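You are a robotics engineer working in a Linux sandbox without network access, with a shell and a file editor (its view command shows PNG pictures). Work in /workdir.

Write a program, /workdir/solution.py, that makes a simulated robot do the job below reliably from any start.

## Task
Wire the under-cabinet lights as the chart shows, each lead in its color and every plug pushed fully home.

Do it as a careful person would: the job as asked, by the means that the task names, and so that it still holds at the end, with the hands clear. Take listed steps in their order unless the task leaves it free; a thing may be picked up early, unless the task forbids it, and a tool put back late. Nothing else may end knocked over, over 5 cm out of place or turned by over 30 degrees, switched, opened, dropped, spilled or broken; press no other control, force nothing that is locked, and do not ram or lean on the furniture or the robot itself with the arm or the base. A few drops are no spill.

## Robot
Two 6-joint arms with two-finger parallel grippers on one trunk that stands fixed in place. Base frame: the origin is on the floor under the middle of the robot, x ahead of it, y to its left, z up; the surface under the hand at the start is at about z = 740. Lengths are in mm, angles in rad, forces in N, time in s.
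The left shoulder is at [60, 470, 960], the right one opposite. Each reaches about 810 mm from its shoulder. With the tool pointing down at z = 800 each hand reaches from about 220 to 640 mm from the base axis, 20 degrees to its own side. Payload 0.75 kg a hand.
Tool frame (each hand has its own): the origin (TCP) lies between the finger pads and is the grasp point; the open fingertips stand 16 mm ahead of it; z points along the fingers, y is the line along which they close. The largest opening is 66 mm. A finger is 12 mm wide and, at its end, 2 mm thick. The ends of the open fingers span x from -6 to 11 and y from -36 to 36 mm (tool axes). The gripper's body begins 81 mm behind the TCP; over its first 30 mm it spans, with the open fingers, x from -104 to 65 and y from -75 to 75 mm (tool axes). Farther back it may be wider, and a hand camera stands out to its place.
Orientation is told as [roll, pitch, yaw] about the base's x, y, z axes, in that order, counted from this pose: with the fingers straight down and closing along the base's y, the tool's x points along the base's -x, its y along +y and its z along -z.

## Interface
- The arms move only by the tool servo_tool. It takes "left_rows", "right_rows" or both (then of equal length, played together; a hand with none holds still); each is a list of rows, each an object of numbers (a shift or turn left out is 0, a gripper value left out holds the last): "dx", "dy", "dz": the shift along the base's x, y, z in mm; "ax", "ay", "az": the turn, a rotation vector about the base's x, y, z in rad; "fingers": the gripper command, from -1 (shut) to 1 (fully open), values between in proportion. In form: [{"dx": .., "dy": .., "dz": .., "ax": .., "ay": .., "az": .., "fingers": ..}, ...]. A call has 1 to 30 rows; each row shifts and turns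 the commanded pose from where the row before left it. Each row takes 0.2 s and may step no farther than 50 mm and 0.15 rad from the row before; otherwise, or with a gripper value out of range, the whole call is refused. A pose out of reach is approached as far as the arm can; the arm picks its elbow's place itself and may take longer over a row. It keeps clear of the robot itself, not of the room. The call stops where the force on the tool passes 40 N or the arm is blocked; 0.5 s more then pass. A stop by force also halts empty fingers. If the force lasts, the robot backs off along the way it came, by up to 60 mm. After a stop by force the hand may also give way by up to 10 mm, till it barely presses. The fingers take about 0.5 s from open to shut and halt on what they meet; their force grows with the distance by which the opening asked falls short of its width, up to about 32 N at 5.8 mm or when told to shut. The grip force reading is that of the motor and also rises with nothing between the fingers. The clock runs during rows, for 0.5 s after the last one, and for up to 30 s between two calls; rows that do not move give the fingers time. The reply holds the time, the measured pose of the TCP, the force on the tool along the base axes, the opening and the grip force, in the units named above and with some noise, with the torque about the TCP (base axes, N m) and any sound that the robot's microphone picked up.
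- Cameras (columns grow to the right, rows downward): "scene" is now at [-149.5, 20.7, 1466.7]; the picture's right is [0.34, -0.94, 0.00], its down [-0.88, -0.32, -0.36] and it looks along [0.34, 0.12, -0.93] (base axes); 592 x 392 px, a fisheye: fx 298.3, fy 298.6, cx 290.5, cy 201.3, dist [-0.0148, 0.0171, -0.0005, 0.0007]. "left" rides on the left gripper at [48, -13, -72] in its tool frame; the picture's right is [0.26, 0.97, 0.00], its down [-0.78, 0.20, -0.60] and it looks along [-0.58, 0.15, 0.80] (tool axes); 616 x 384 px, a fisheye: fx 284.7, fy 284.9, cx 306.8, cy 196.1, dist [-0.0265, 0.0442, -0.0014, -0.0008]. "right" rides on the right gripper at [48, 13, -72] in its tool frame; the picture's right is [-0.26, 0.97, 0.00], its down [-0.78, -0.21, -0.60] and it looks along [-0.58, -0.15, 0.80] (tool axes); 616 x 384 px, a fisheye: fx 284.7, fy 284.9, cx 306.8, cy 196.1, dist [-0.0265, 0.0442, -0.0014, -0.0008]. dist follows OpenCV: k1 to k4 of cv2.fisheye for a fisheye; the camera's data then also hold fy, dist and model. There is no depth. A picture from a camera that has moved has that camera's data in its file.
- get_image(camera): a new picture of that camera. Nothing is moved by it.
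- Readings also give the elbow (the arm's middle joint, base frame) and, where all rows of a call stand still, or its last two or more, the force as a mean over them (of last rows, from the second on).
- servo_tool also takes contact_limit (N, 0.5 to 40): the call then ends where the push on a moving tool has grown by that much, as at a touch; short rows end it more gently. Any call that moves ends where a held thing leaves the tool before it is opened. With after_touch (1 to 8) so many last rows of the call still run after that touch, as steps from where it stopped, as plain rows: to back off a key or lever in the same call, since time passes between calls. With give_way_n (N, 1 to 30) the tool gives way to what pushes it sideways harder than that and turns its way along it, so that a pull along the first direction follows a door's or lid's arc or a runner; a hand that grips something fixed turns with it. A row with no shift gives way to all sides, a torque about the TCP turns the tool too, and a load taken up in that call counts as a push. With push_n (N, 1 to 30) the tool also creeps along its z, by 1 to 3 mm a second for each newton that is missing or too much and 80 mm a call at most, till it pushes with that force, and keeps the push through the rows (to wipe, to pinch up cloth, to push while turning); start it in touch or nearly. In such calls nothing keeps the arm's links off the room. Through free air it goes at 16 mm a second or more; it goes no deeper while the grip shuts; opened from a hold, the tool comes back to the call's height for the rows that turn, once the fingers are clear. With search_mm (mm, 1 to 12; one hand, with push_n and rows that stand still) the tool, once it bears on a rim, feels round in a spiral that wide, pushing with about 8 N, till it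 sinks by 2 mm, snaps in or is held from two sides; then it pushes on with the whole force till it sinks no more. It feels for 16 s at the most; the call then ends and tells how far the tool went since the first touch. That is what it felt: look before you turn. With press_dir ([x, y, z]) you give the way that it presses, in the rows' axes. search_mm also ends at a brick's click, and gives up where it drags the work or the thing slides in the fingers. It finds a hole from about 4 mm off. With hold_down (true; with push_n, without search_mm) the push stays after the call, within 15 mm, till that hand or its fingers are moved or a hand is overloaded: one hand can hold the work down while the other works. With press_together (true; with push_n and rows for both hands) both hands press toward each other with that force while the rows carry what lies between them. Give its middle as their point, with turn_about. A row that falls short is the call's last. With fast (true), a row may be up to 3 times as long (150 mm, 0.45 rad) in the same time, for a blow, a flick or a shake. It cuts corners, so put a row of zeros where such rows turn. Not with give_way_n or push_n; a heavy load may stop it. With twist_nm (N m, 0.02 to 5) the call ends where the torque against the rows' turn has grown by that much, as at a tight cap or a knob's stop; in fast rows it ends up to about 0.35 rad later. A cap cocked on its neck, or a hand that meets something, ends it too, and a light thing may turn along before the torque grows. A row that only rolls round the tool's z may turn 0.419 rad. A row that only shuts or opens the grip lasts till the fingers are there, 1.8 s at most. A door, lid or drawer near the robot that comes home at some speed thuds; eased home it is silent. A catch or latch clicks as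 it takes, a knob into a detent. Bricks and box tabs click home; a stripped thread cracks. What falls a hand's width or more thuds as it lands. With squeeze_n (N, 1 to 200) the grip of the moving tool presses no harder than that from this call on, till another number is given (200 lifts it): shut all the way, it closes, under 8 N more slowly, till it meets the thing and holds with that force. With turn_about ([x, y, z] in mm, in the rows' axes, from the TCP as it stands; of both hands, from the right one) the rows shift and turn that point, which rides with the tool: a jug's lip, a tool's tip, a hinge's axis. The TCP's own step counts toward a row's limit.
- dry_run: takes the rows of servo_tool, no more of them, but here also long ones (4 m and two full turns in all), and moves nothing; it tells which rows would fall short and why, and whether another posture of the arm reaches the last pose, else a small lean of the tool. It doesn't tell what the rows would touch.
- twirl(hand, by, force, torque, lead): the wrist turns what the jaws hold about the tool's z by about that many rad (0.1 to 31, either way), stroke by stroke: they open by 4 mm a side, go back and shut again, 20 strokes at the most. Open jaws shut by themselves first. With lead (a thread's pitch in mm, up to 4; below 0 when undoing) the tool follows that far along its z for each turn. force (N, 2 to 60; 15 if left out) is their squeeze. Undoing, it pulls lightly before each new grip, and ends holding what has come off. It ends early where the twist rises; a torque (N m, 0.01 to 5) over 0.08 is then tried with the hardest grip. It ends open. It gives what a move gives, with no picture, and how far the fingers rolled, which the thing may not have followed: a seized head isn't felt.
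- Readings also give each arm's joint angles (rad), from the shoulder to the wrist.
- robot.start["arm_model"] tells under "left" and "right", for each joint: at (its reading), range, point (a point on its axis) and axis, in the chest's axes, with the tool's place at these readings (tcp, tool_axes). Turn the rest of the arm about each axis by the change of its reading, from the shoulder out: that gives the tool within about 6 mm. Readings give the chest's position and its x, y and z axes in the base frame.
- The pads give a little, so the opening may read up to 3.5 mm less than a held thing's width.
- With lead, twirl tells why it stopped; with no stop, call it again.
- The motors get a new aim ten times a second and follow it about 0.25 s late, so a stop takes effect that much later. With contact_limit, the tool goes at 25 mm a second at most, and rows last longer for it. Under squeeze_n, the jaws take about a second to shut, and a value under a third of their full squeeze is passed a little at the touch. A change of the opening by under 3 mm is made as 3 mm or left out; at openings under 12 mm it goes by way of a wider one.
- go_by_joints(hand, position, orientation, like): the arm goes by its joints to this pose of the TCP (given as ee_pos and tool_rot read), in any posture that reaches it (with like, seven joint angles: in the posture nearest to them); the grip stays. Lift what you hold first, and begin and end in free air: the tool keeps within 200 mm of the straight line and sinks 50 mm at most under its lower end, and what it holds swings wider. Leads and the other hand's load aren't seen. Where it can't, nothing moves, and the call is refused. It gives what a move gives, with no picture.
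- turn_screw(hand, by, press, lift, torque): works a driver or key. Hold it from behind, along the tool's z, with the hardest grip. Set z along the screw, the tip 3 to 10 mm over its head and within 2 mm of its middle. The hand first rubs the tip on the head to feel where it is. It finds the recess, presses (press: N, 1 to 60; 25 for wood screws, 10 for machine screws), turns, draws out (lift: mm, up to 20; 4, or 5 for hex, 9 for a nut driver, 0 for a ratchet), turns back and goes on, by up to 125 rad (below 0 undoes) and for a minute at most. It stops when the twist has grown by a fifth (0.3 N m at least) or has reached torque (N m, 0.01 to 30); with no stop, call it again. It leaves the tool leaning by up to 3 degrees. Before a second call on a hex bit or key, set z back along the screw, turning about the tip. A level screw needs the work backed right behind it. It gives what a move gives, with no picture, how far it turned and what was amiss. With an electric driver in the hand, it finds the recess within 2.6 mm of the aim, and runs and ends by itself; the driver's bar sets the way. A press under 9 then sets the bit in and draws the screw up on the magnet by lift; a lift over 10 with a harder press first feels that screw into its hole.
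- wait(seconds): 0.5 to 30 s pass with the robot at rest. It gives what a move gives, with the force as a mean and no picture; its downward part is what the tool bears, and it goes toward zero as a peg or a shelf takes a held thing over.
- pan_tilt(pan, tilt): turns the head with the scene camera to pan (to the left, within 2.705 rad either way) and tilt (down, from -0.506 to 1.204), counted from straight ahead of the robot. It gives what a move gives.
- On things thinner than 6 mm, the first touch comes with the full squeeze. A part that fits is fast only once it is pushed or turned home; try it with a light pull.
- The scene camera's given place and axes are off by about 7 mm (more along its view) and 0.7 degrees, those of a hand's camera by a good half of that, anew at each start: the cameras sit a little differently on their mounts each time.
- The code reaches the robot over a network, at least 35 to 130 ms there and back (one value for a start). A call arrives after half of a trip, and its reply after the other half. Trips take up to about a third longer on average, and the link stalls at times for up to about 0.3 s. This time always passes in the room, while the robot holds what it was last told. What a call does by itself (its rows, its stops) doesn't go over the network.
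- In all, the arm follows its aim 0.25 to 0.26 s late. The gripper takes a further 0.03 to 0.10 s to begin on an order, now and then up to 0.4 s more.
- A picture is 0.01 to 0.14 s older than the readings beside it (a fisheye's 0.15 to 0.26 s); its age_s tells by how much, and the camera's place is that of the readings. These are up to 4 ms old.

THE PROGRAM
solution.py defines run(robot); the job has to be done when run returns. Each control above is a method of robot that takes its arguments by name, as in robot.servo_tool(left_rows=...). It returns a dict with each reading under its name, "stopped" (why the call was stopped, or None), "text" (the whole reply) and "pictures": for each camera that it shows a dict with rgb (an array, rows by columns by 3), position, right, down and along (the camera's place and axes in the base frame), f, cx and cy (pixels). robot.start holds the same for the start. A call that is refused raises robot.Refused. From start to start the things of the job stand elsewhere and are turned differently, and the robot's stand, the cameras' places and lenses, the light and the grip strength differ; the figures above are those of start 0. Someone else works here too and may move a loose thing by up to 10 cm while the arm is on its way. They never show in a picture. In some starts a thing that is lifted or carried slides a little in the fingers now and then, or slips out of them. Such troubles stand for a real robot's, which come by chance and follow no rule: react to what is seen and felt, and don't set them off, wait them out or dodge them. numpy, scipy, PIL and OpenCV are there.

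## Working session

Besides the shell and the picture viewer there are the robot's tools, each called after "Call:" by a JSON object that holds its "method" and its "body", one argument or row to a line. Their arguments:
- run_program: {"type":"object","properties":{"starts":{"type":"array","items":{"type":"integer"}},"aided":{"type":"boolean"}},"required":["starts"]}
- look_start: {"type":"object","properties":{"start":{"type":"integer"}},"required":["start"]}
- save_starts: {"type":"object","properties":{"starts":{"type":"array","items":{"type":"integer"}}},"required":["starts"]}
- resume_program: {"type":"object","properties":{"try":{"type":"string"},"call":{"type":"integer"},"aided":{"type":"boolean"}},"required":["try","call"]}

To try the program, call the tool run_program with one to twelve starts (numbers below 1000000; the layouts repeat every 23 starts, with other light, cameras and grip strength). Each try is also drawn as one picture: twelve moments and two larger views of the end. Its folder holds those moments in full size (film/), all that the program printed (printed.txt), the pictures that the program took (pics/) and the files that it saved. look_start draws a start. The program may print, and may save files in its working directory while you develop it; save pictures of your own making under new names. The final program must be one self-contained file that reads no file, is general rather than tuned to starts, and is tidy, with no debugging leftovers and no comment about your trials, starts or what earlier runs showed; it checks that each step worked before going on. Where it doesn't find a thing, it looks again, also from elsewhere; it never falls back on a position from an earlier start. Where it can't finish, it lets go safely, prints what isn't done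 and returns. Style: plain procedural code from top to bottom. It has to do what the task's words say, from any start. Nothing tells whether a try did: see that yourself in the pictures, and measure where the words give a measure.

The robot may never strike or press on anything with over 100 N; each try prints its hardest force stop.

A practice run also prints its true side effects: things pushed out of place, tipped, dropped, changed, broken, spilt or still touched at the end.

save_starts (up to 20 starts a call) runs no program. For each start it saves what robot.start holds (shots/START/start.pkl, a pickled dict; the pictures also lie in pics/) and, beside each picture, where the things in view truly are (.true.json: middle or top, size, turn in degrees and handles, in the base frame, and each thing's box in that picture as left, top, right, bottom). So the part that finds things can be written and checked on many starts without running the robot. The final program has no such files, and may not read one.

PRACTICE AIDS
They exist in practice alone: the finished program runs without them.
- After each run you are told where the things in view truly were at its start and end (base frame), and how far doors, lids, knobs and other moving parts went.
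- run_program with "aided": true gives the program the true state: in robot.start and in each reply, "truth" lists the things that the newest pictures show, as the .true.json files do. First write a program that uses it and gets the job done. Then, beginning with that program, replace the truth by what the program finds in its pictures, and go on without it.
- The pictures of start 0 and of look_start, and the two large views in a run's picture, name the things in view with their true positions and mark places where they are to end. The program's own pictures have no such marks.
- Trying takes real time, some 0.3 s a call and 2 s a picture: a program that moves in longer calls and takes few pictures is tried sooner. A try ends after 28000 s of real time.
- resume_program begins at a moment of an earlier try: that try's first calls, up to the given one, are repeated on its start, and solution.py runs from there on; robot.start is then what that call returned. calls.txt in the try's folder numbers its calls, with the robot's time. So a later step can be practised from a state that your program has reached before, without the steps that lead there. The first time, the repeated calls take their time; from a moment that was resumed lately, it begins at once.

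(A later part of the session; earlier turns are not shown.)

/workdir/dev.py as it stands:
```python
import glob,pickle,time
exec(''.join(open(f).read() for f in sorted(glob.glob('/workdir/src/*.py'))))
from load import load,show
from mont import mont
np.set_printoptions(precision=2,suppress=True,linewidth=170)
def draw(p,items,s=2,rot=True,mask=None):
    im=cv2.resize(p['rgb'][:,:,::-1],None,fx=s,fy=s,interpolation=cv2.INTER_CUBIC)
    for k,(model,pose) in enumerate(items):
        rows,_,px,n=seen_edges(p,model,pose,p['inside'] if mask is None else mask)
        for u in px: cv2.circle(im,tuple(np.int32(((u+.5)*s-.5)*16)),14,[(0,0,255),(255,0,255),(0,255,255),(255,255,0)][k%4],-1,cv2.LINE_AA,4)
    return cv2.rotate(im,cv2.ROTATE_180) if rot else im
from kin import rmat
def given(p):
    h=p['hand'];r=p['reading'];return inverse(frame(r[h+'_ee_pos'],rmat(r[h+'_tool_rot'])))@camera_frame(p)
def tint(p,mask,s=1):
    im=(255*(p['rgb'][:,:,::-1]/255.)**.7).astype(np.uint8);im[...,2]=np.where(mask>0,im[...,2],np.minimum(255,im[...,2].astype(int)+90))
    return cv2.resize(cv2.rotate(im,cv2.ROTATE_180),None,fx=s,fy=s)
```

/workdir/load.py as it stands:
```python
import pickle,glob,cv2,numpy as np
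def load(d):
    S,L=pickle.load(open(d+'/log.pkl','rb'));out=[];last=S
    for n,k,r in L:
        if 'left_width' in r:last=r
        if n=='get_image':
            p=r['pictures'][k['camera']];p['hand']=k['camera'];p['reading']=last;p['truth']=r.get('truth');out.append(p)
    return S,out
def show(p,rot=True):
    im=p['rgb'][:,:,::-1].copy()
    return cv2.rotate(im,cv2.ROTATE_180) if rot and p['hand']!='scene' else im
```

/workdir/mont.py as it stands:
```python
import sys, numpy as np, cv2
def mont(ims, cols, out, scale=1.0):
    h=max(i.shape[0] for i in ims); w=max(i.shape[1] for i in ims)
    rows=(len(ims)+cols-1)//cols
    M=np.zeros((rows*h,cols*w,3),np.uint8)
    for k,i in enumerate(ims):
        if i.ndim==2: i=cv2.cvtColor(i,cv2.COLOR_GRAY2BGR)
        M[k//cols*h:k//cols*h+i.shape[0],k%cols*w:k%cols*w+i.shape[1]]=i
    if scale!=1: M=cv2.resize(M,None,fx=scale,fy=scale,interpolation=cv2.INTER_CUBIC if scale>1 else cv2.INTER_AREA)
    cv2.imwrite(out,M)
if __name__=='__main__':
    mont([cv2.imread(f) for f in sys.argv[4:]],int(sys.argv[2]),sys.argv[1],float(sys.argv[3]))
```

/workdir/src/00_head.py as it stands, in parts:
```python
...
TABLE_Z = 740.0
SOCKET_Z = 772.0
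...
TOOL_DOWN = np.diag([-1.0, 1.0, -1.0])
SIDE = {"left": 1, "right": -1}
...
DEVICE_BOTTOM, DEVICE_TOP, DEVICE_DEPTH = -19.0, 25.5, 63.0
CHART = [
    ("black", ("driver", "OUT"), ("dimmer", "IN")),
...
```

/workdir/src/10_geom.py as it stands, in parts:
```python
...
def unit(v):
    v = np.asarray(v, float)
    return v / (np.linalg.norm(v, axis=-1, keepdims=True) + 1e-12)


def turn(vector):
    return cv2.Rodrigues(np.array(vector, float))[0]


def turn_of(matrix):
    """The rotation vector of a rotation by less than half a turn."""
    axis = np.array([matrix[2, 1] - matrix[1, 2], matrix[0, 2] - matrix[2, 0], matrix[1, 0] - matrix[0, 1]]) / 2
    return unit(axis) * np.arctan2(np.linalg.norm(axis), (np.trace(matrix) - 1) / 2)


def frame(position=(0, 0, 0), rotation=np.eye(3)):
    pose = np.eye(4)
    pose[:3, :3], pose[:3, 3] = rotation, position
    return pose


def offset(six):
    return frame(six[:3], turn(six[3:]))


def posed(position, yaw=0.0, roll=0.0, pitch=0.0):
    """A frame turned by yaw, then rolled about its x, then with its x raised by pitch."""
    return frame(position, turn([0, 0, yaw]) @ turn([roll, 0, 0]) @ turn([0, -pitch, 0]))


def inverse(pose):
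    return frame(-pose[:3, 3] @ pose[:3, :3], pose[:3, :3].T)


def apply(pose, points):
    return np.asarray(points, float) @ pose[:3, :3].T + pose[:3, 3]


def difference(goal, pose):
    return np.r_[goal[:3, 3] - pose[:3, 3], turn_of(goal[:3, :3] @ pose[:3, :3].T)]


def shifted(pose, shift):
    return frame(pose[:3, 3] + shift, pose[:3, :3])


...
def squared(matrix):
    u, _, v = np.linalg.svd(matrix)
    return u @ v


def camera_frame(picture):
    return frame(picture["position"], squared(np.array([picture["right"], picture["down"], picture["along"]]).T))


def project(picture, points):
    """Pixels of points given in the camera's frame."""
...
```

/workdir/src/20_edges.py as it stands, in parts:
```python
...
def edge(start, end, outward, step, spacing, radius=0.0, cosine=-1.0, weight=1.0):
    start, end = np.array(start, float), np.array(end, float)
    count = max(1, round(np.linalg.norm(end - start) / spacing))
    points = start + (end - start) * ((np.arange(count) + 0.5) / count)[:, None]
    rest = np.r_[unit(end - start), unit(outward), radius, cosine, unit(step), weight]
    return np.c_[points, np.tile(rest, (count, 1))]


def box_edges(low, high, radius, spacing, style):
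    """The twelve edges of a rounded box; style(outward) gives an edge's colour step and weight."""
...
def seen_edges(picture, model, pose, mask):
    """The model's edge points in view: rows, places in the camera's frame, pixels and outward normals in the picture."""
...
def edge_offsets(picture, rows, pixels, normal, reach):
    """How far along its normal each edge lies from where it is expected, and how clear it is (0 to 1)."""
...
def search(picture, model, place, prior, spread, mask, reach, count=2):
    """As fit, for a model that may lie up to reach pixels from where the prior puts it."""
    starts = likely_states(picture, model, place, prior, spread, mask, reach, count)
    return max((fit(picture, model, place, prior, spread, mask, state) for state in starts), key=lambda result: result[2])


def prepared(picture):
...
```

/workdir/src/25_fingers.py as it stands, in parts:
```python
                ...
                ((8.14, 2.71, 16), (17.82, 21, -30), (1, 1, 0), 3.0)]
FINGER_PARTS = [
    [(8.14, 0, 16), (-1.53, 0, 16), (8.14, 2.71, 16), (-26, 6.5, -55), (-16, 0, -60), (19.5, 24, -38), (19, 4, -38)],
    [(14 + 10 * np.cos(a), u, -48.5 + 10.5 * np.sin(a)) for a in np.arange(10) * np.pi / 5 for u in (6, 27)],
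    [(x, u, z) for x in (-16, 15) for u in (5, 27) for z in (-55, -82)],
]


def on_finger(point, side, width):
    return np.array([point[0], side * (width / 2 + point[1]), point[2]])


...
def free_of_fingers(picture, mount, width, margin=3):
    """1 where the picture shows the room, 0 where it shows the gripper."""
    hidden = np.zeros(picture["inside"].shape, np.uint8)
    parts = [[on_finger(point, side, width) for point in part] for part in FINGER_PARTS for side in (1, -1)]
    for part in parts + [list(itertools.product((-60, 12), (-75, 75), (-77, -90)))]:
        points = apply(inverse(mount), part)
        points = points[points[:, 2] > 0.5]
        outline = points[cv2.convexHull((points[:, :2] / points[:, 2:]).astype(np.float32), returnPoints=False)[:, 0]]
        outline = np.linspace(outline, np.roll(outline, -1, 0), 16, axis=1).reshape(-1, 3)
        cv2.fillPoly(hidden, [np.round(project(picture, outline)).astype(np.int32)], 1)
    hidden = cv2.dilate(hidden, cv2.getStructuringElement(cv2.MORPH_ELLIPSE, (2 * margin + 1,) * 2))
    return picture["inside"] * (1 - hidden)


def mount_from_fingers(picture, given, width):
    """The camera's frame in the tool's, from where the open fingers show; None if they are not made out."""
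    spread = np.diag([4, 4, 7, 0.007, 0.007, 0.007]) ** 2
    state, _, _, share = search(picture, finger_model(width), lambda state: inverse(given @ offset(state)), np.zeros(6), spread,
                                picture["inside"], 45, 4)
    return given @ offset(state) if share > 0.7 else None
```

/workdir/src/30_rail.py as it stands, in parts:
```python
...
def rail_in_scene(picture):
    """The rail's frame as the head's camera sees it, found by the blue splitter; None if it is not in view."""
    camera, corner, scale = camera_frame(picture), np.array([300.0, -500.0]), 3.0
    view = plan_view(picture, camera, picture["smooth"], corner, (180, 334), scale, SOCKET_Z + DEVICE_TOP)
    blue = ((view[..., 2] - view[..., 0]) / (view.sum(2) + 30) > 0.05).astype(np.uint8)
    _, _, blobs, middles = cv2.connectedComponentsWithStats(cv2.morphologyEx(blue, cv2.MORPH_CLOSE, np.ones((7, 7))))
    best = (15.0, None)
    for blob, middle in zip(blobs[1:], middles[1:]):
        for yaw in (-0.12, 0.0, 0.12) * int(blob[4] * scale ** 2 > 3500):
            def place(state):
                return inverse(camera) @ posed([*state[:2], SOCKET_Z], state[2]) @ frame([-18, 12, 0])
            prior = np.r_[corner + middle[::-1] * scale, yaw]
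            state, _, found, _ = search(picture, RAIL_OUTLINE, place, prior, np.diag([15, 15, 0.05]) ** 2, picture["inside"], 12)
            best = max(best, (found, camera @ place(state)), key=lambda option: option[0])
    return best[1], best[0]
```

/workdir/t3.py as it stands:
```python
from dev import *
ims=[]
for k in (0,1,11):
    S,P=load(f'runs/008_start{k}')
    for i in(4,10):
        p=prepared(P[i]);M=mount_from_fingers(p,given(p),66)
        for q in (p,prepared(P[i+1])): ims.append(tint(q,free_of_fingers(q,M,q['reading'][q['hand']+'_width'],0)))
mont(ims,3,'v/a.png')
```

```bash
cd /workdir; python3 - <<'E'
s=open('src/25_fingers.py').read()
a=s.index('FINGER_PARTS');b=s.index('def on_finger')
s=s[:a]+'''FINGER_PARTS = [
    [(8.2, 0, 16), (-1.5, 0, 16), (8.2, 2.8, 16), (-27, 6.9, -57), (-23, 7.5, -63), (19, 8, -60), (19.8, 6, -39), (19.8, 24.5, -38)],
    [(17 + 10.5 * np.cos(a), u, -50 + 10.5 * np.sin(a)) for a in np.arange(12) * np.pi / 6 for u in (7, 27)],
    [(x, u, z) for x in (-19, 19.5) for u in (8, 27) for z in (-57, -84)],
]


'''+s[b:]
s=s.replace("(-77, -90)","(-81, -90)")
open('src/25_fingers.py','w').write(s)
E
python3 t3.py
```

```text
(no output)
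```

View /workdir/v/a.png

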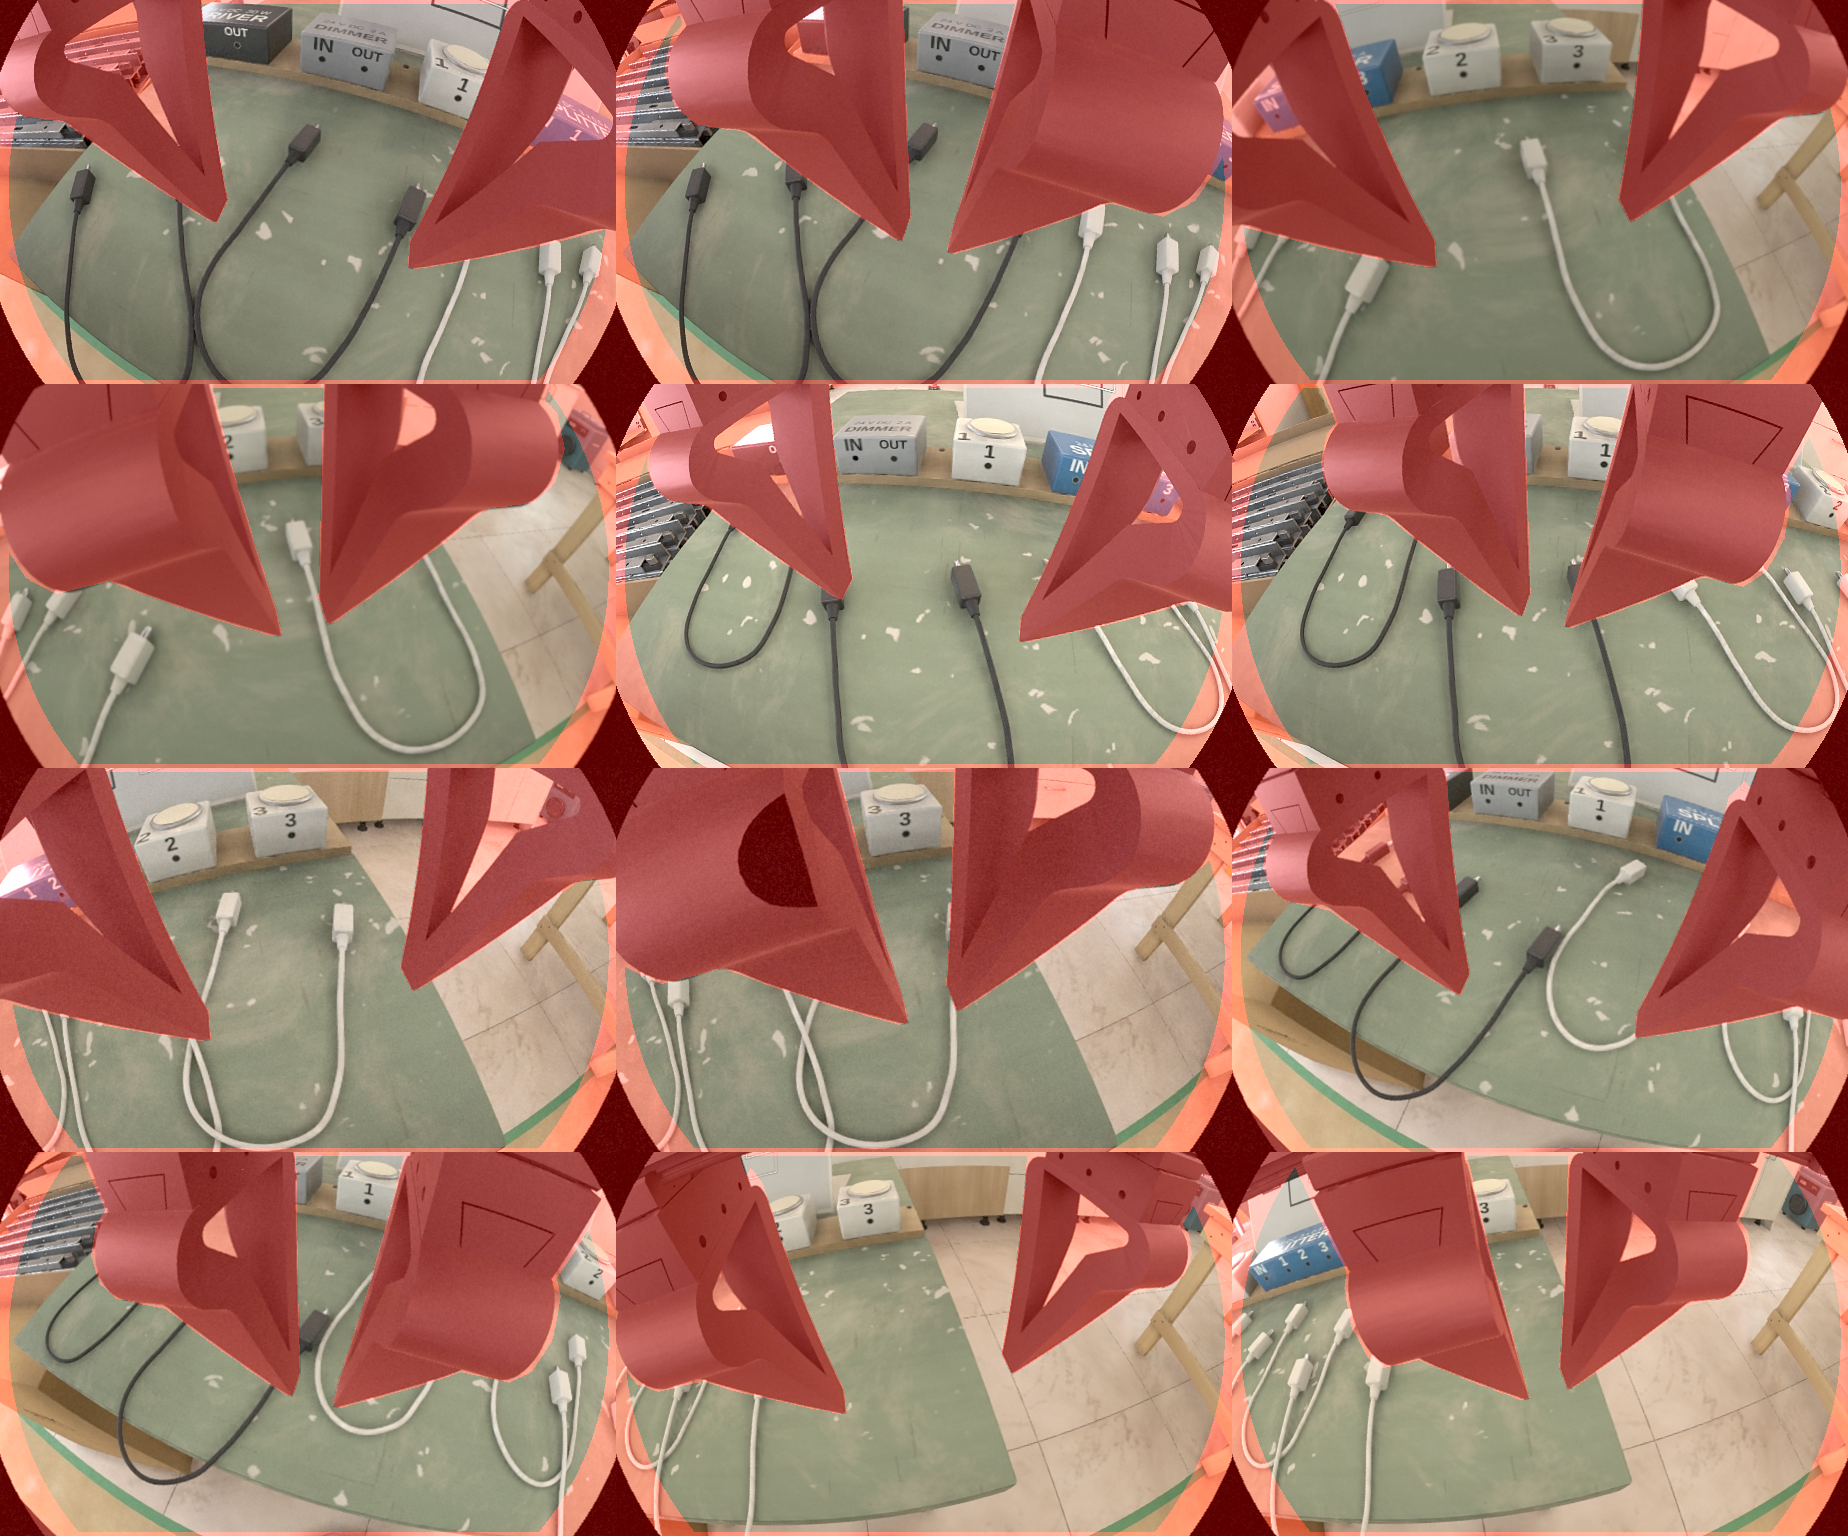

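```bash
cd /workdir; cat > t4.py <<'E'
from dev import *
P,_=pickle.load(open('ba.pkl','rb'));O,B=pickle.load(open('frame.pkl','rb'));W=frame(O,B)
S,Q=load('runs/008_start0')
T=[t for t in Q[0]['truth'] if 'plug' in t['name']]
print(O,turn_of(B))
for t in T:print(t['name'],t['centre'],t['yaw'])
c=[]
for i,p in enumerate(P):
    C=frame(*p['T'])
    for j,t in enumerate(T):
        x=apply(inverse(C),t['centre']);u=project(p,x)
        if x[2]>0 and 40<u[0]<576 and 30<u[1]<354 and p['mask'][int(u[1]),int(u[0])]: c.append((np.linalg.norm(x),i,j,u))
c.sort(key=lambda a:a[0]);ims=[]
for d,i,j,u in c[:12]:
    print(round(d),i,j);im=cv2.getRectSubPix(P[i]['rgb'],(130,130),tuple(u))[::-1,::-1,::-1]
    ims.append(cv2.resize((255*(im/255.)**.7).astype(np.uint8),None,fx=3.5,fy=3.5,interpolation=cv2.INTER_CUBIC))
mont(ims,4,'v/a.png')
E
python3 t4.py
```

```text
[482.05 -17.02 772.14] [-0.    0.   -0.02]
black plug [299.0, 387.0, 747.0] -57.0
black plug [343.0, 308.0, 747.0] -57.0
black plug [403.0, 229.0, 747.0] -100.0
black plug [373.0, 143.0, 747.0] -100.0
white plug [380.0, 92.0, 747.0] -99.0
white plug [368.0, 16.0, 747.0] -99.0
white plug [375.0, -40.0, 747.0] -118.0
white plug [322.0, -113.0, 747.0] -118.0
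white plug [399.0, -227.0, 747.0] -88.0
white plug [398.0, -317.0, 747.0] -88.0
98 5 4
118 12 6
119 5 3
126 15 8
126 15 9
128 24 2
130 14 8
132 6 2
156 4 4
164 33 5
166 32 6
171 10 6
```

View /workdir/v/a.png

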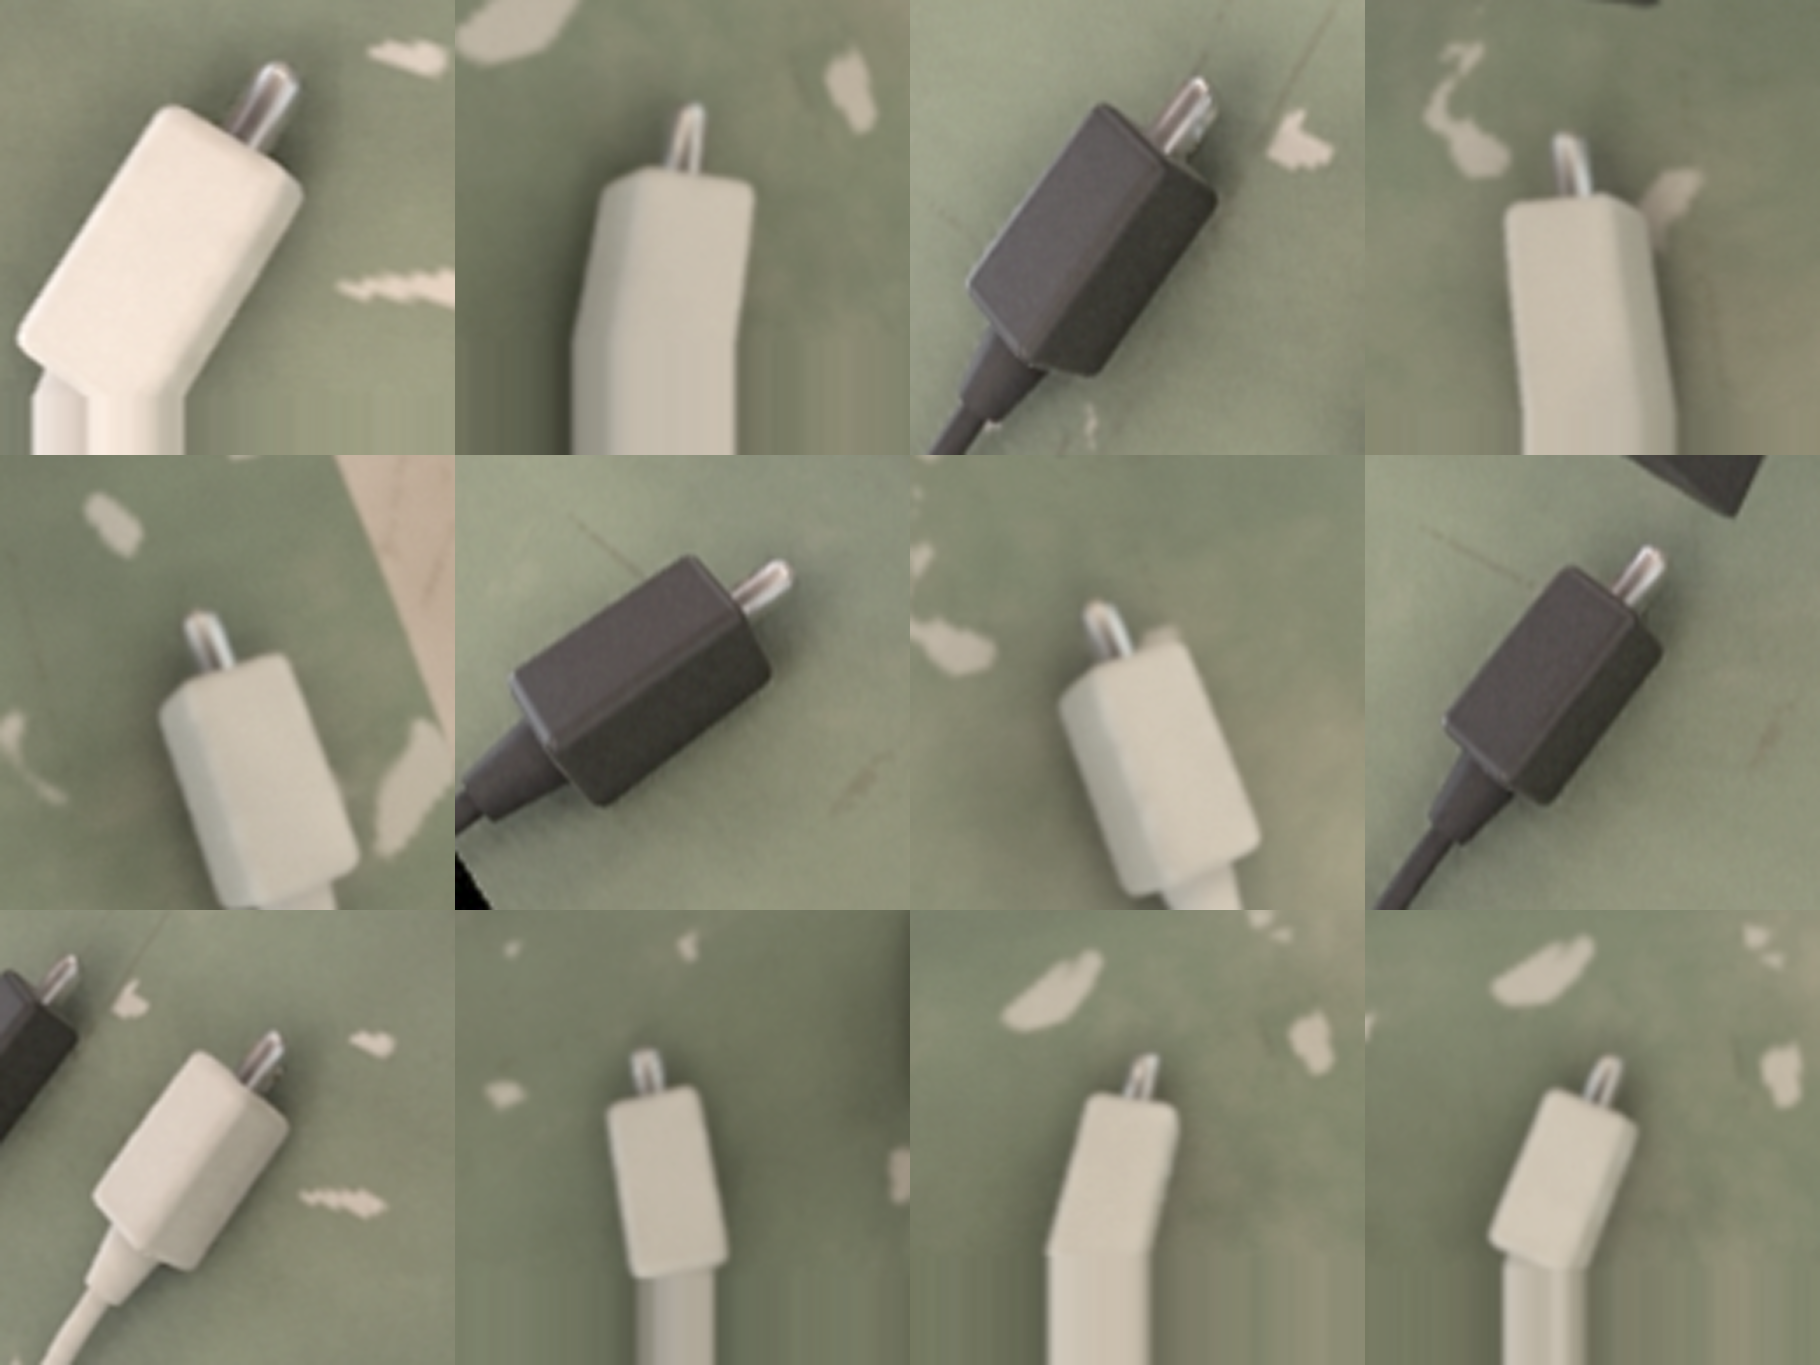

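```bash
cd /workdir; cat >> t4.py <<'E'
from scipy.optimize import least_squares
def pm(v,sg):
    L,hw,hh,r,pr,pl,c0,c1,cl=v;st=np.ones(3)*sg;E=[]
    lo,hi=np.array([-L/2,-hw,-hh])+r,np.array([L/2,hw,hh])-r
    def e(a,b,o,st,n,rad,cos,w=1): return edge(a,b,o,st,np.linalg.norm(np.subtract(a,b))/n,rad,cos,w)
    for o in itertools.product((-1,0,1),repeat=3):
        if np.abs(o).sum()==2:
            s=np.array(o);E.append(e(np.where(s>0,hi,lo),np.where(s<0,lo,hi),s,st,10 if o[0]==0 else 6,r,.72))
    for s in(1,-1):
        E.append(e([L/2+4,0,0],[L/2+pl-2.5,0,0],[0,s,0],-np.ones(3),5,pr,0))
        for k in range(5):
            x=-L/2-cl*(k+.5)/5; rr=c0+(c1-c0)*(k+.5)/5
            E.append(e([x-.5,0,0],[x+.5,0,0],[0,s,0],st,1,rr,0))
    E.append(e([L/2+pl-pr,-.5,0],[L/2+pl-pr,.5,0],[1,0,0],-np.ones(3),2,pr,0))
    return np.vstack(E)
v=np.array([26,7,7,1.2,2.2,12,4.5,3,12.])
cs=c[:40];X=[np.r_[T[j]['centre'][:2],np.radians(T[j]['yaw']+90)] for d,i,j,u in cs]
PP={i:prepared(P[i]) for d,i,j,u in cs}
pose=lambda x,i:inverse(frame(*P[i]['T']))@posed([x[0],x[1],747],x[2])
for it in range(3):
    obs=[]
    for k,(d,i,j,u) in enumerate(cs):
        m=pm(v,1 if j<4 else -1);p=PP[i]
        X[k],_,f,s=search(p,m,lambda x:pose(x,i),X[k],np.diag([6,6,.05])**2,p['inside'],25)
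        rows,_,px,n=seen_edges(p,np.c_[m,np.arange(len(m))],pose(X[k],i),p['inside']);miss,clear=edge_offsets(p,rows,px,n,3);ok=clear>.8
        obs.append((rows[ok,15].astype(int),(px+n*miss[:,None])[ok],n[ok]))
        if it==2 and k<14:
            a=np.radians(T[j]['yaw']+90);print(j,round(f),round(s,2),(np.array(T[j]['centre'][:2])-X[k][:2])@[[np.cos(a),-np.sin(a)],[np.sin(a),np.cos(a)]],np.degrees(X[k][2]-a).round(1))
    def res(x):
        m=pm(x[:9],1);m[:,10]=-1;out=[]
        for (d,i,j,u),o,xx in zip(cs,obs,x[9:].reshape(-1,3)):
            _,_,px,_=seen_edges(P[i],m[o[0]],pose(xx,i),np.ones((2000,2000),np.float32))
            out.append(((px-o[1])*o[2]).sum(1))
        return np.concatenate(out+[[x[8]-12]])
    s=least_squares(res,np.r_[v,np.concatenate(X)],loss='soft_l1',f_scale=.4,x_scale='jac',max_nfev=8);v=s.x[:9];print(v,np.median(np.abs(s.fun)))
ims=[]
for k,(d,i,j,u) in enumerate(cs[:8]):
    im=draw(PP[i],[(pm(v,1),pose(X[k],i))],3.5,False);ims.append(cv2.getRectSubPix(im,(450,450),tuple(u*3.5))[::-1,::-1])
mont(ims,4,'v/a.png')
E
python3 t4.py | tail -17
```

```text
[26.15  6.97  6.84  1.27  2.08 10.86  4.56  3.03 12.  ] 0.2012888413775679
[27.4   7.07  6.6   1.55  1.95  9.12  4.64  2.94 11.93] 0.22977925319983883
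4 42 0.89 [ 6.14 -3.18] -0.7
6 31 0.84 [ 8.61 -1.55] -1.7
3 38 0.57 [ 4.63 -3.4 ] 1.0
8 41 0.98 [10.87 -1.99] -0.3
9 52 0.79 [13.67 -1.01] -1.0
2 48 0.81 [ 3.21 -4.02] -0.4
8 54 0.82 [11.54 -1.93] -1.5
2 59 0.89 [ 3.36 -4.1 ] -0.7
4 54 0.82 [ 6.63 -3.07] 0.1
5 36 1.0 [ 6.82 -3.74] -1.8
6 41 0.98 [ 8.66 -1.63] -1.3
6 44 0.94 [ 8.61 -1.61] -0.9
4 64 0.97 [ 6.58 -3.24] -0.9
6 59 0.89 [ 8.88 -1.61] -1.6
[27.76  7.08  6.71  1.71  1.97  8.99  4.58  2.72 11.99] 0.19096620415732835
```

View /workdir/v/a.png

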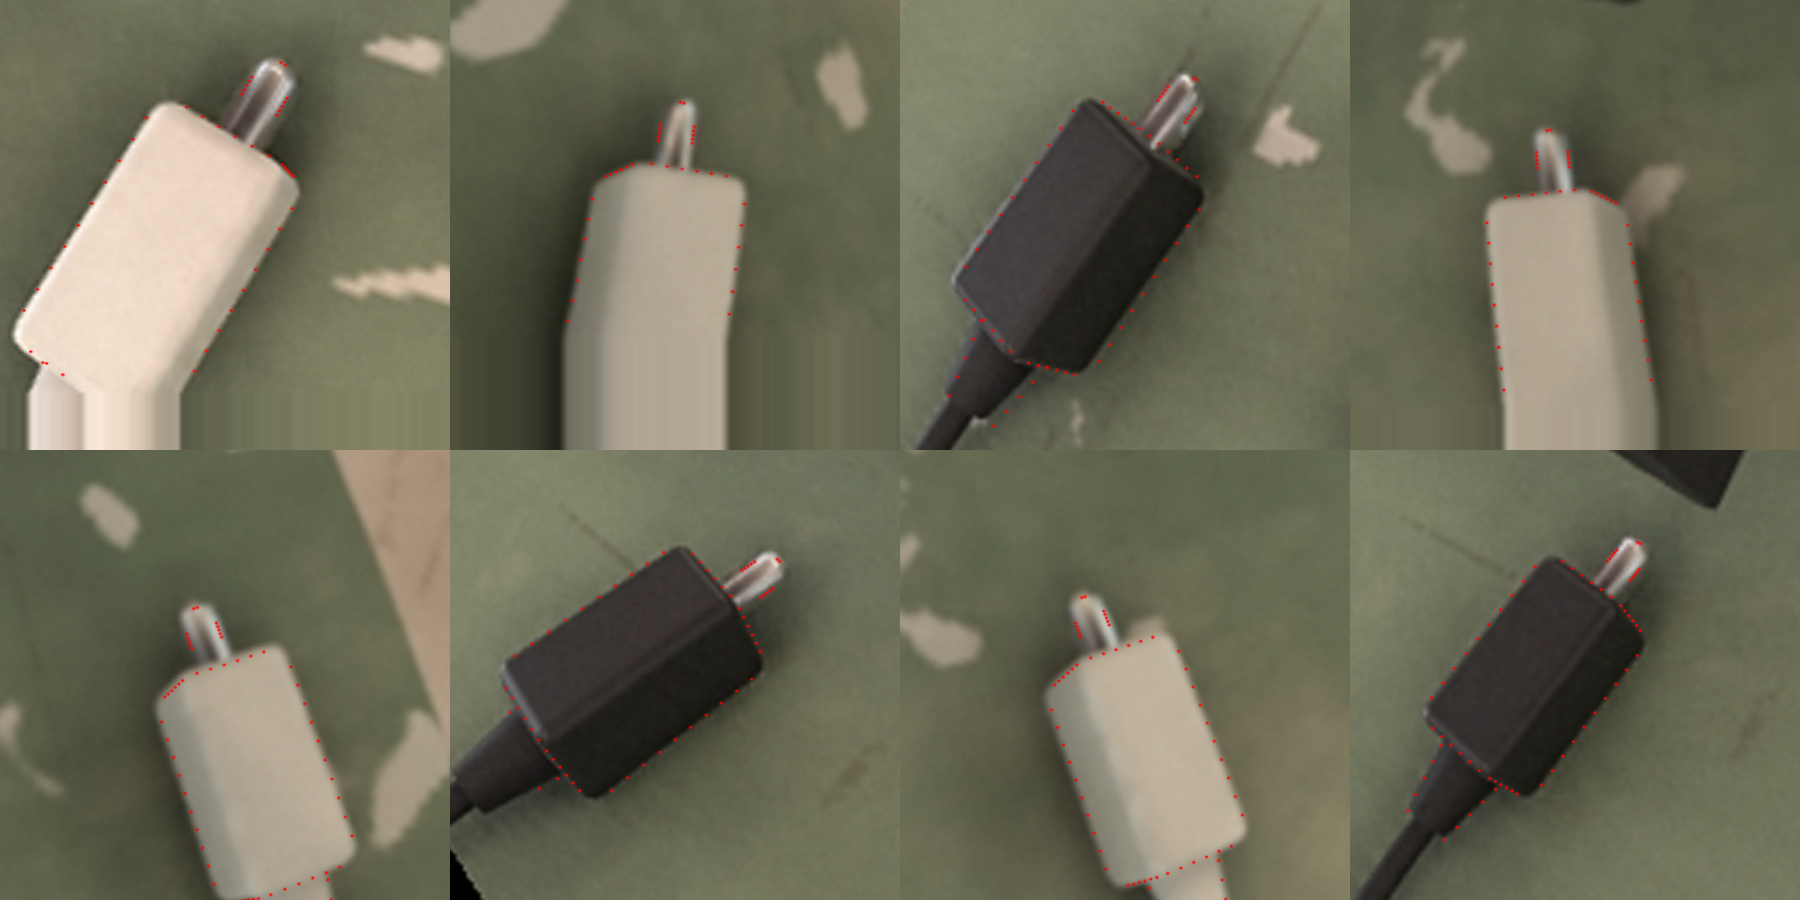

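```bash
cd /workdir; cat > src/40_arm.py <<'E'


# ---------------------------------------------------------------- the arms
# From here on poses are in the rail's frame. An arm's error holds six joint offsets and the offset of its base.

JOINTS = [0, 1, 3, 4, 5, 6]
FRICTION = np.array([0.0025, 0.017, 0.005, 0.002, 0.004, 0.004])
ERROR_SPREAD = np.array([0.015, 0.02, 0.025, 0.03, 0.03, 0.03, 12, 12, 1.5, 0.002, 0.002, 0.015])


def read_pose(reply, hand):
    roll, pitch, yaw = reply[hand + "_tool_rot"]
    return frame(reply[hand + "_ee_pos"], turn([0, 0, yaw]) @ turn([0, pitch, 0]) @ turn([roll, 0, 0]) @ TOOL_DOWN)


def new_arm(start, hand):
    model, chest = start["arm_model"][hand], frame(start["chest position"], np.transpose(start["chest axes"]))
    return {"at": np.array(model["at"])[JOINTS], "limits": np.array(model["range"])[JOINTS],
            "points": apply(chest, model["point"])[JOINTS], "axes": unit(np.array(model["axis"])[JOINTS] @ chest[:3, :3].T),
            "home": chest @ frame(model["tcp"], squared(np.transpose(model["tool_axes"]))),
            "given": inverse(read_pose(start, hand)) @ camera_frame(start["pictures"][hand]), "mount": None,
            "aim": read_pose(start, hand), "lag": np.zeros(6), "friction": FRICTION.copy(), "way": np.zeros(6),
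            "joints": np.array(model["at"])[JOINTS], "error": np.zeros(12), "spread": np.diag(ERROR_SPREAD ** 2)}


def forward(arm, joints):
    """The tool's pose in the robot's frame, and its change with each joint."""
    chain, points, axes = np.eye(4), [], []
    for point, axis, angle in zip(arm["points"], arm["axes"], joints - arm["at"]):
        points.append(apply(chain, point))
        axes.append(chain[:3, :3] @ axis)
        rotation = turn(axis * angle)
        chain = chain @ frame(point - rotation @ point, rotation)
    pose = chain @ arm["home"]
    return pose, np.vstack([np.cross(axes, pose[:3, 3] - points).T, np.transpose(axes)])


def backward(arm, goal, joints):
    """The joints, near those given, that bring the tool closest to the goal, and by how many mm it falls short."""
    scale = np.array([1, 1, 1, 200, 200, 200])
    for _ in range(30):
        pose, jacobian = forward(arm, joints)
        miss, jacobian = difference(goal, pose) * scale, jacobian * scale[:, None]
        step = np.linalg.solve(jacobian.T @ jacobian + 4 * np.eye(6), jacobian.T @ miss)
        if np.abs(step).max() < 1e-5:
            break
        joints = np.clip(joints + step * min(1, 0.4 / np.abs(step).max()), *arm["limits"].T)
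    return joints, np.linalg.norm(miss)


def true_tool(rig, hand, error=None):
    arm = rig[hand]
    error = arm["error"] if error is None else error
    return offset(error[6:]) @ rig["base"] @ forward(arm, arm["joints"] + error[:6])[0]


def joints_for(rig, hand, goal, near):
    arm = rig[hand]
    joints, short = backward(arm, inverse(offset(arm["error"][6:]) @ rig["base"]) @ goal, near + arm["error"][:6])
    return joints - arm["error"][:6], short


def note_pose(arm, pose, near):
    """Takes up a new reading; the arm's error is less certain the farther it has moved."""
    joints = backward(arm, pose, near)[0]
    moved = joints - arm["joints"]
    way = np.where(np.abs(moved) > 0.0015, np.sign(moved), arm["way"])
    arm["spread"] = arm["spread"] + np.diag(np.r_[0.006 ** 2 * np.abs(moved).mean() + 0.002 ** 2 * (way != arm["way"]), np.zeros(6)])
    arm["joints"], arm["way"] = joints, way


def play(rig, hand, aims, fingers=None, **options):
    """Takes the commanded pose through the aims, given in the robot's frame. Returns why it stopped, if it did."""
    arm, rows = rig[hand], []
    for aim in aims:
        change = difference(aim, arm["aim"])
        count = int(max(np.linalg.norm(change[:3]) / 45, np.linalg.norm(change[3:]) / 0.14)) + 1
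        row = dict(zip(("dx", "dy", "dz", "ax", "ay", "az"), map(float, change / count)))
        rows += [row if fingers is None else dict(row, fingers=fingers)] * count
        arm["aim"] = aim
    for first in range(0, len(rows), 30):
        reply = rig["reply"] = rig["robot"].servo_tool(**{hand + "_rows": rows[first:first + 30]}, **options)
        note_pose(arm, read_pose(reply, hand), np.array(reply[hand + "_joint angles"])[JOINTS])
        if reply["stopped"]:
            arm["aim"] = read_pose(reply, hand)
            break
    return reply["stopped"]


def between(start, goal, step):
    change = difference(goal, start)
    count = int(max(np.linalg.norm(change[:3]), 280 * np.linalg.norm(change[3:])) / step) + 1
    return [frame(start[:3, 3] + change[:3] * share, turn(change[3:] * share) @ start[:3, :3])
            for share in np.arange(1, count + 1) / count]


def move(rig, hand, *goals, step=28.0, learn=True, fingers=None, **options):
    """Goes through the goals on straight lines. Each joint is led by as much as its friction holds it back."""
    arm, aims = rig[hand], []
    joints, way = arm["joints"], arm["way"]
    for start, goal in zip((true_tool(rig, hand),) + goals, goals):
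        for pose in between(start, goal, step):
            before, joints = joints, joints_for(rig, hand, pose, joints)[0]
            moving = np.abs(joints - before) > 0.0007
            way = np.where(moving, np.sign(joints - before), way)
            aims.append(forward(arm, joints + arm["lag"] + arm["friction"] * way * np.where(moving, 1, 0.5))[0])
    stopped = play(rig, hand, aims, fingers, **options)
    if learn and not stopped:
        miss = (joints - arm["joints"]) * moving
        arm["lag"] = np.clip(arm["lag"] + 0.65 * miss, -0.03, 0.03)
        arm["friction"] = np.clip(arm["friction"] + 0.2 * miss * way, 0.5 * FRICTION, 1.6 * FRICTION)
    return stopped


def off_by(rig, hand, goal):
    miss = difference(goal, true_tool(rig, hand))
    return np.linalg.norm(miss[:3]) + 20 * np.linalg.norm(miss[3:])


def settle(rig, hand, goal, tolerance, tries=4, **options):
    for _ in range(tries):
        if move(rig, hand, goal, **options) or off_by(rig, hand, goal) < tolerance:
            break
    return off_by(rig, hand, goal) < tolerance


def set_fingers(rig, hand, opening):
    play(rig, hand, [rig[hand]["aim"]] * 2, fingers=opening / 33 - 1)
    return rig["reply"][hand + "_width"]


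def look(rig, hand, blocked=None):
    """A picture of the hand's camera; where it shows enough of the rail, the arm's error is corrected by it."""
    arm = rig[hand]
    play(rig, hand, [arm["aim"]])
    picture = prepared(rig["robot"].get_image(camera=hand)["pictures"][hand])
    note_pose(arm, camera_frame(picture) @ inverse(arm["given"]), arm["joints"])
    width = rig["reply"][hand + "_width"]
    if arm["mount"] is None:
        arm["mount"] = mount_from_fingers(picture, arm["given"], width)
    mount = arm["given"] if arm["mount"] is None else arm["mount"]
    picture["free"] = free_of_fingers(picture, mount, width)

    def place(error):
        return inverse(true_tool(rig, hand, error) @ mount)
    reach = 60 if arm["spread"][0, 0] > 0.012 ** 2 else 14
    error, spread, found, share = search(picture, RAIL, place, arm["error"], arm["spread"], picture["free"], reach, 3)
    picture["located"] = found > 20 and share > 0.5
    trace("look", hand, rig, picture, found, share, error)
    if picture["located"]:
        arm["error"], arm["spread"] = error, spread
    picture["camera"] = true_tool(rig, hand) @ mount
    return picture
E
cat > src/50_plug.py <<'E'


# ---------------------------------------------------------------- plugs
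# A plug's frame has its origin in the middle of its body and x along its pin.

def plug_model(colour):
    step = np.ones(3) * (1 if colour == "black" else -1)
    edges = box_edges([-BODY, -7, -7], [BODY, 7, 7], 1.7, 2.0, lambda outward: (step, 1.0))
    for side in (1, -1):
        edges.append(edge([BODY + 4, 0, 0], [PIN_TIP - 2, 0, 0], [0, side, 0], -np.ones(3), 1.0, 2.0, 0.0, 0.6))
        edges += [edge([-BODY - back, 0, 0], [-BODY - back - 1, 0, 0], [0, side, 0], step, 1.0, 4.5 - 0.15 * back, 0.0, 0.7)
                  for back in (2, 4, 6, 8, 10)]
    edges.append(edge([PIN_TIP - 2, -0.5, 0], [PIN_TIP - 2, 0.5, 0], [1, 0, 0], -np.ones(3), 0.5, 2.0, 0.0, 0.6))
    return np.vstack(edges)


PLUGS = {colour: plug_model(colour) for colour in ("black", "white")}
E
python3 - <<'E'
s=open('/workdir/src/00_head.py').read()
s=s.replace("CHART = [","BENCH = TABLE_Z - SOCKET_Z\nBODY, PIN_TIP = 14.0, 23.0  # from the middle of a plug's body to its ends and to its pin's tip\nCHART = [")
open('/workdir/src/00_head.py','w').write(s)
s=open('/workdir/src/30_rail.py').read()
s=s.replace("return best[1], best[0]","return best[1]")
open('/workdir/src/30_rail.py','w').write(s)
E
cat > dbg.py <<'E'


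import pickle, copy
LOG = []
np.set_printoptions(precision=1, suppress=True, linewidth=200)
class Spy:
    def __init__(s, robot): s.r = robot; s.start = robot.start; s.Refused = robot.Refused; s.n = 0
    def __getattr__(s, name):
        def call(**k):
            r = getattr(s.r, name)(**k); s.n += 1; LOG.append((name, k, r))
            if r.get('truth'): s.truth = r['truth']
            if r.get('stopped'): print('  STOP', s.n, r['stopped'])
            if 'sound' in r['text'] or 'click' in r['text'] or 'hear' in r['text']: print('  SOUND', s.n, [l for l in r['text'].split('\n') if 'sound' in l or 'click' in l or 'hear' in l])
            return r
        return call
def state(rig): return {h: copy.deepcopy(rig[h]) for h in SIDE} | {'base': rig['base']}
def trace(kind, hand, rig, *a):
    if kind == 'look':
        p, found, share, error = a
        d = difference(true_tool(rig, hand, error), true_tool(rig, hand))
        print('  look', rig['robot'].n, hand[0], true_tool(rig, hand, error)[:3, 3], 'found %.0f %.2f' % (found, share), 'jump', d[:3], np.degrees(d[3:]))
        LOG.append(('look', hand, dict(state(rig), new=error, located=p['located'], n=rig['robot'].n)))
    else:
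        print(kind, rig['robot'].n, hand[0], *a)
def finish(robot):
    pickle.dump((robot.start, LOG), open('log.pkl', 'wb'))
E
cat > exp5.py <<'E'


def hold(pitch, roll=0.0):
    """tool pose in plug frame"""
    return posed([0, 0, 0], 0, roll, pitch) @ frame([0, 0, 0], TOOL_DOWN) @ frame([-2.5, 0, -10.5])

def tell(rig, h, goal, tag):
    d = difference(goal, true_tool(rig, h)); r = rig['reply']
    print(tag, rig['robot'].n, 'miss', d[:3], np.degrees(d[3:]), 'lag', rig[h]['lag'] * 1000, 'fr', rig[h]['friction'] * 1000, 'F', r[h + '_contact_force'], r[h + '_width'], r[h + '_finger_force'])

def run(robot):
    robot = Spy(robot)
    try: job(robot)
    finally: finish(robot)

def job(robot):
    rig = {'robot': robot, 'base': np.eye(4), **{h: new_arm(robot.start, h) for h in SIDE}}
    for h in ('right', 'left'): move(rig, h, frame([240, 430 * SIDE[h], 940], TOOL_DOWN))
    robot.pan_tilt(pan=0, tilt=0.85)
    rail = rail_in_scene(prepared(robot.get_image(camera='scene')['pictures']['scene']))
    rig['base'] = inverse(rail); print(rail[:3, 3])
    T = [t for t in robot.truth if 'plug' in t['name']]
    h = 'right'; t = min(T, key=lambda t: t['centre'][1]); colour = t['name'].split()[0]
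    for y in (-200, -60, -250):
        move(rig, h, frame([-220, y, 140], TOOL_DOWN)); look(rig, h)
    yaw = np.radians(t['yaw'] + 90)
    x = np.r_[apply(rig['base'], t['centre'])[:2] - 5 * np.array([np.cos(yaw), np.sin(yaw)]), yaw]
    G = hold(np.radians(20)); lying = lambda x: posed([x[0], x[1], BENCH + 7], x[2])
    spread = np.diag([10, 10, .05]) ** 2
    for up, f in ((60, 66), (25, 32)):
        goal = shifted(lying(x) @ G, [-up * .4, 0, up])
        for i in range(3): move(rig, h, goal, fingers=f / 33 - 1); tell(rig, h, goal, 'above')
        p = look(rig, h)
        x2, c, f, s = search(p, PLUGS[colour], lambda x: inverse(p['camera']) @ lying(x), x, spread, p['free'], 40)
        print('plug', x2, x2 - x, f, s); x = x2; spread = np.diag([4, 4, .05]) ** 2
    goal = lying(x) @ G
    move(rig, h, shifted(goal, [0, 0, 14]), step=8); tell(rig, h, shifted(goal, [0, 0, 14]), 'low')
    move(rig, h, goal, step=5, learn=False); tell(rig, h, goal, 'down'); look(rig, h)
    print(set_fingers(rig, h, 0)); tell(rig, h, goal, 'shut'); look(rig, h)
    goal = shifted(goal, [0, 0, 35]); move(rig, h, goal); tell(rig, h, goal, 'up'); look(rig, h)
    for back in (50, 25, 8):
        goal = frame([-PIN_TIP - back, -268, 0]) @ G
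        for i in range(3): move(rig, h, goal, step=15); tell(rig, h, goal, 'front')
        look(rig, h)
    goal = frame([-PIN_TIP - 4, -268, 0]) @ G
    for i in range(4): move(rig, h, goal, step=15); tell(rig, h, goal, 'front')
    look(rig, h)
    for depth in (-1, 2, 5, 8, 11, 14, 17, 20):
        goal = frame([-PIN_TIP + depth, -268, 0]) @ G
        stop = move(rig, h, goal, step=3, learn=False); tell(rig, h, goal, 'push %d' % depth)
        if depth in (2, 8, 14, 20): look(rig, h)
        if stop: break
    print(rig['reply']['text'])
    set_fingers(rig, h, 28); look(rig, h)
    move(rig, h, shifted(true_tool(rig, h), [-20, 0, 50])); look(rig, h)
E
cat src/*.py dbg.py exp5.py > solution.py; python3 -c "import solution"
```

```text
(no output)
```

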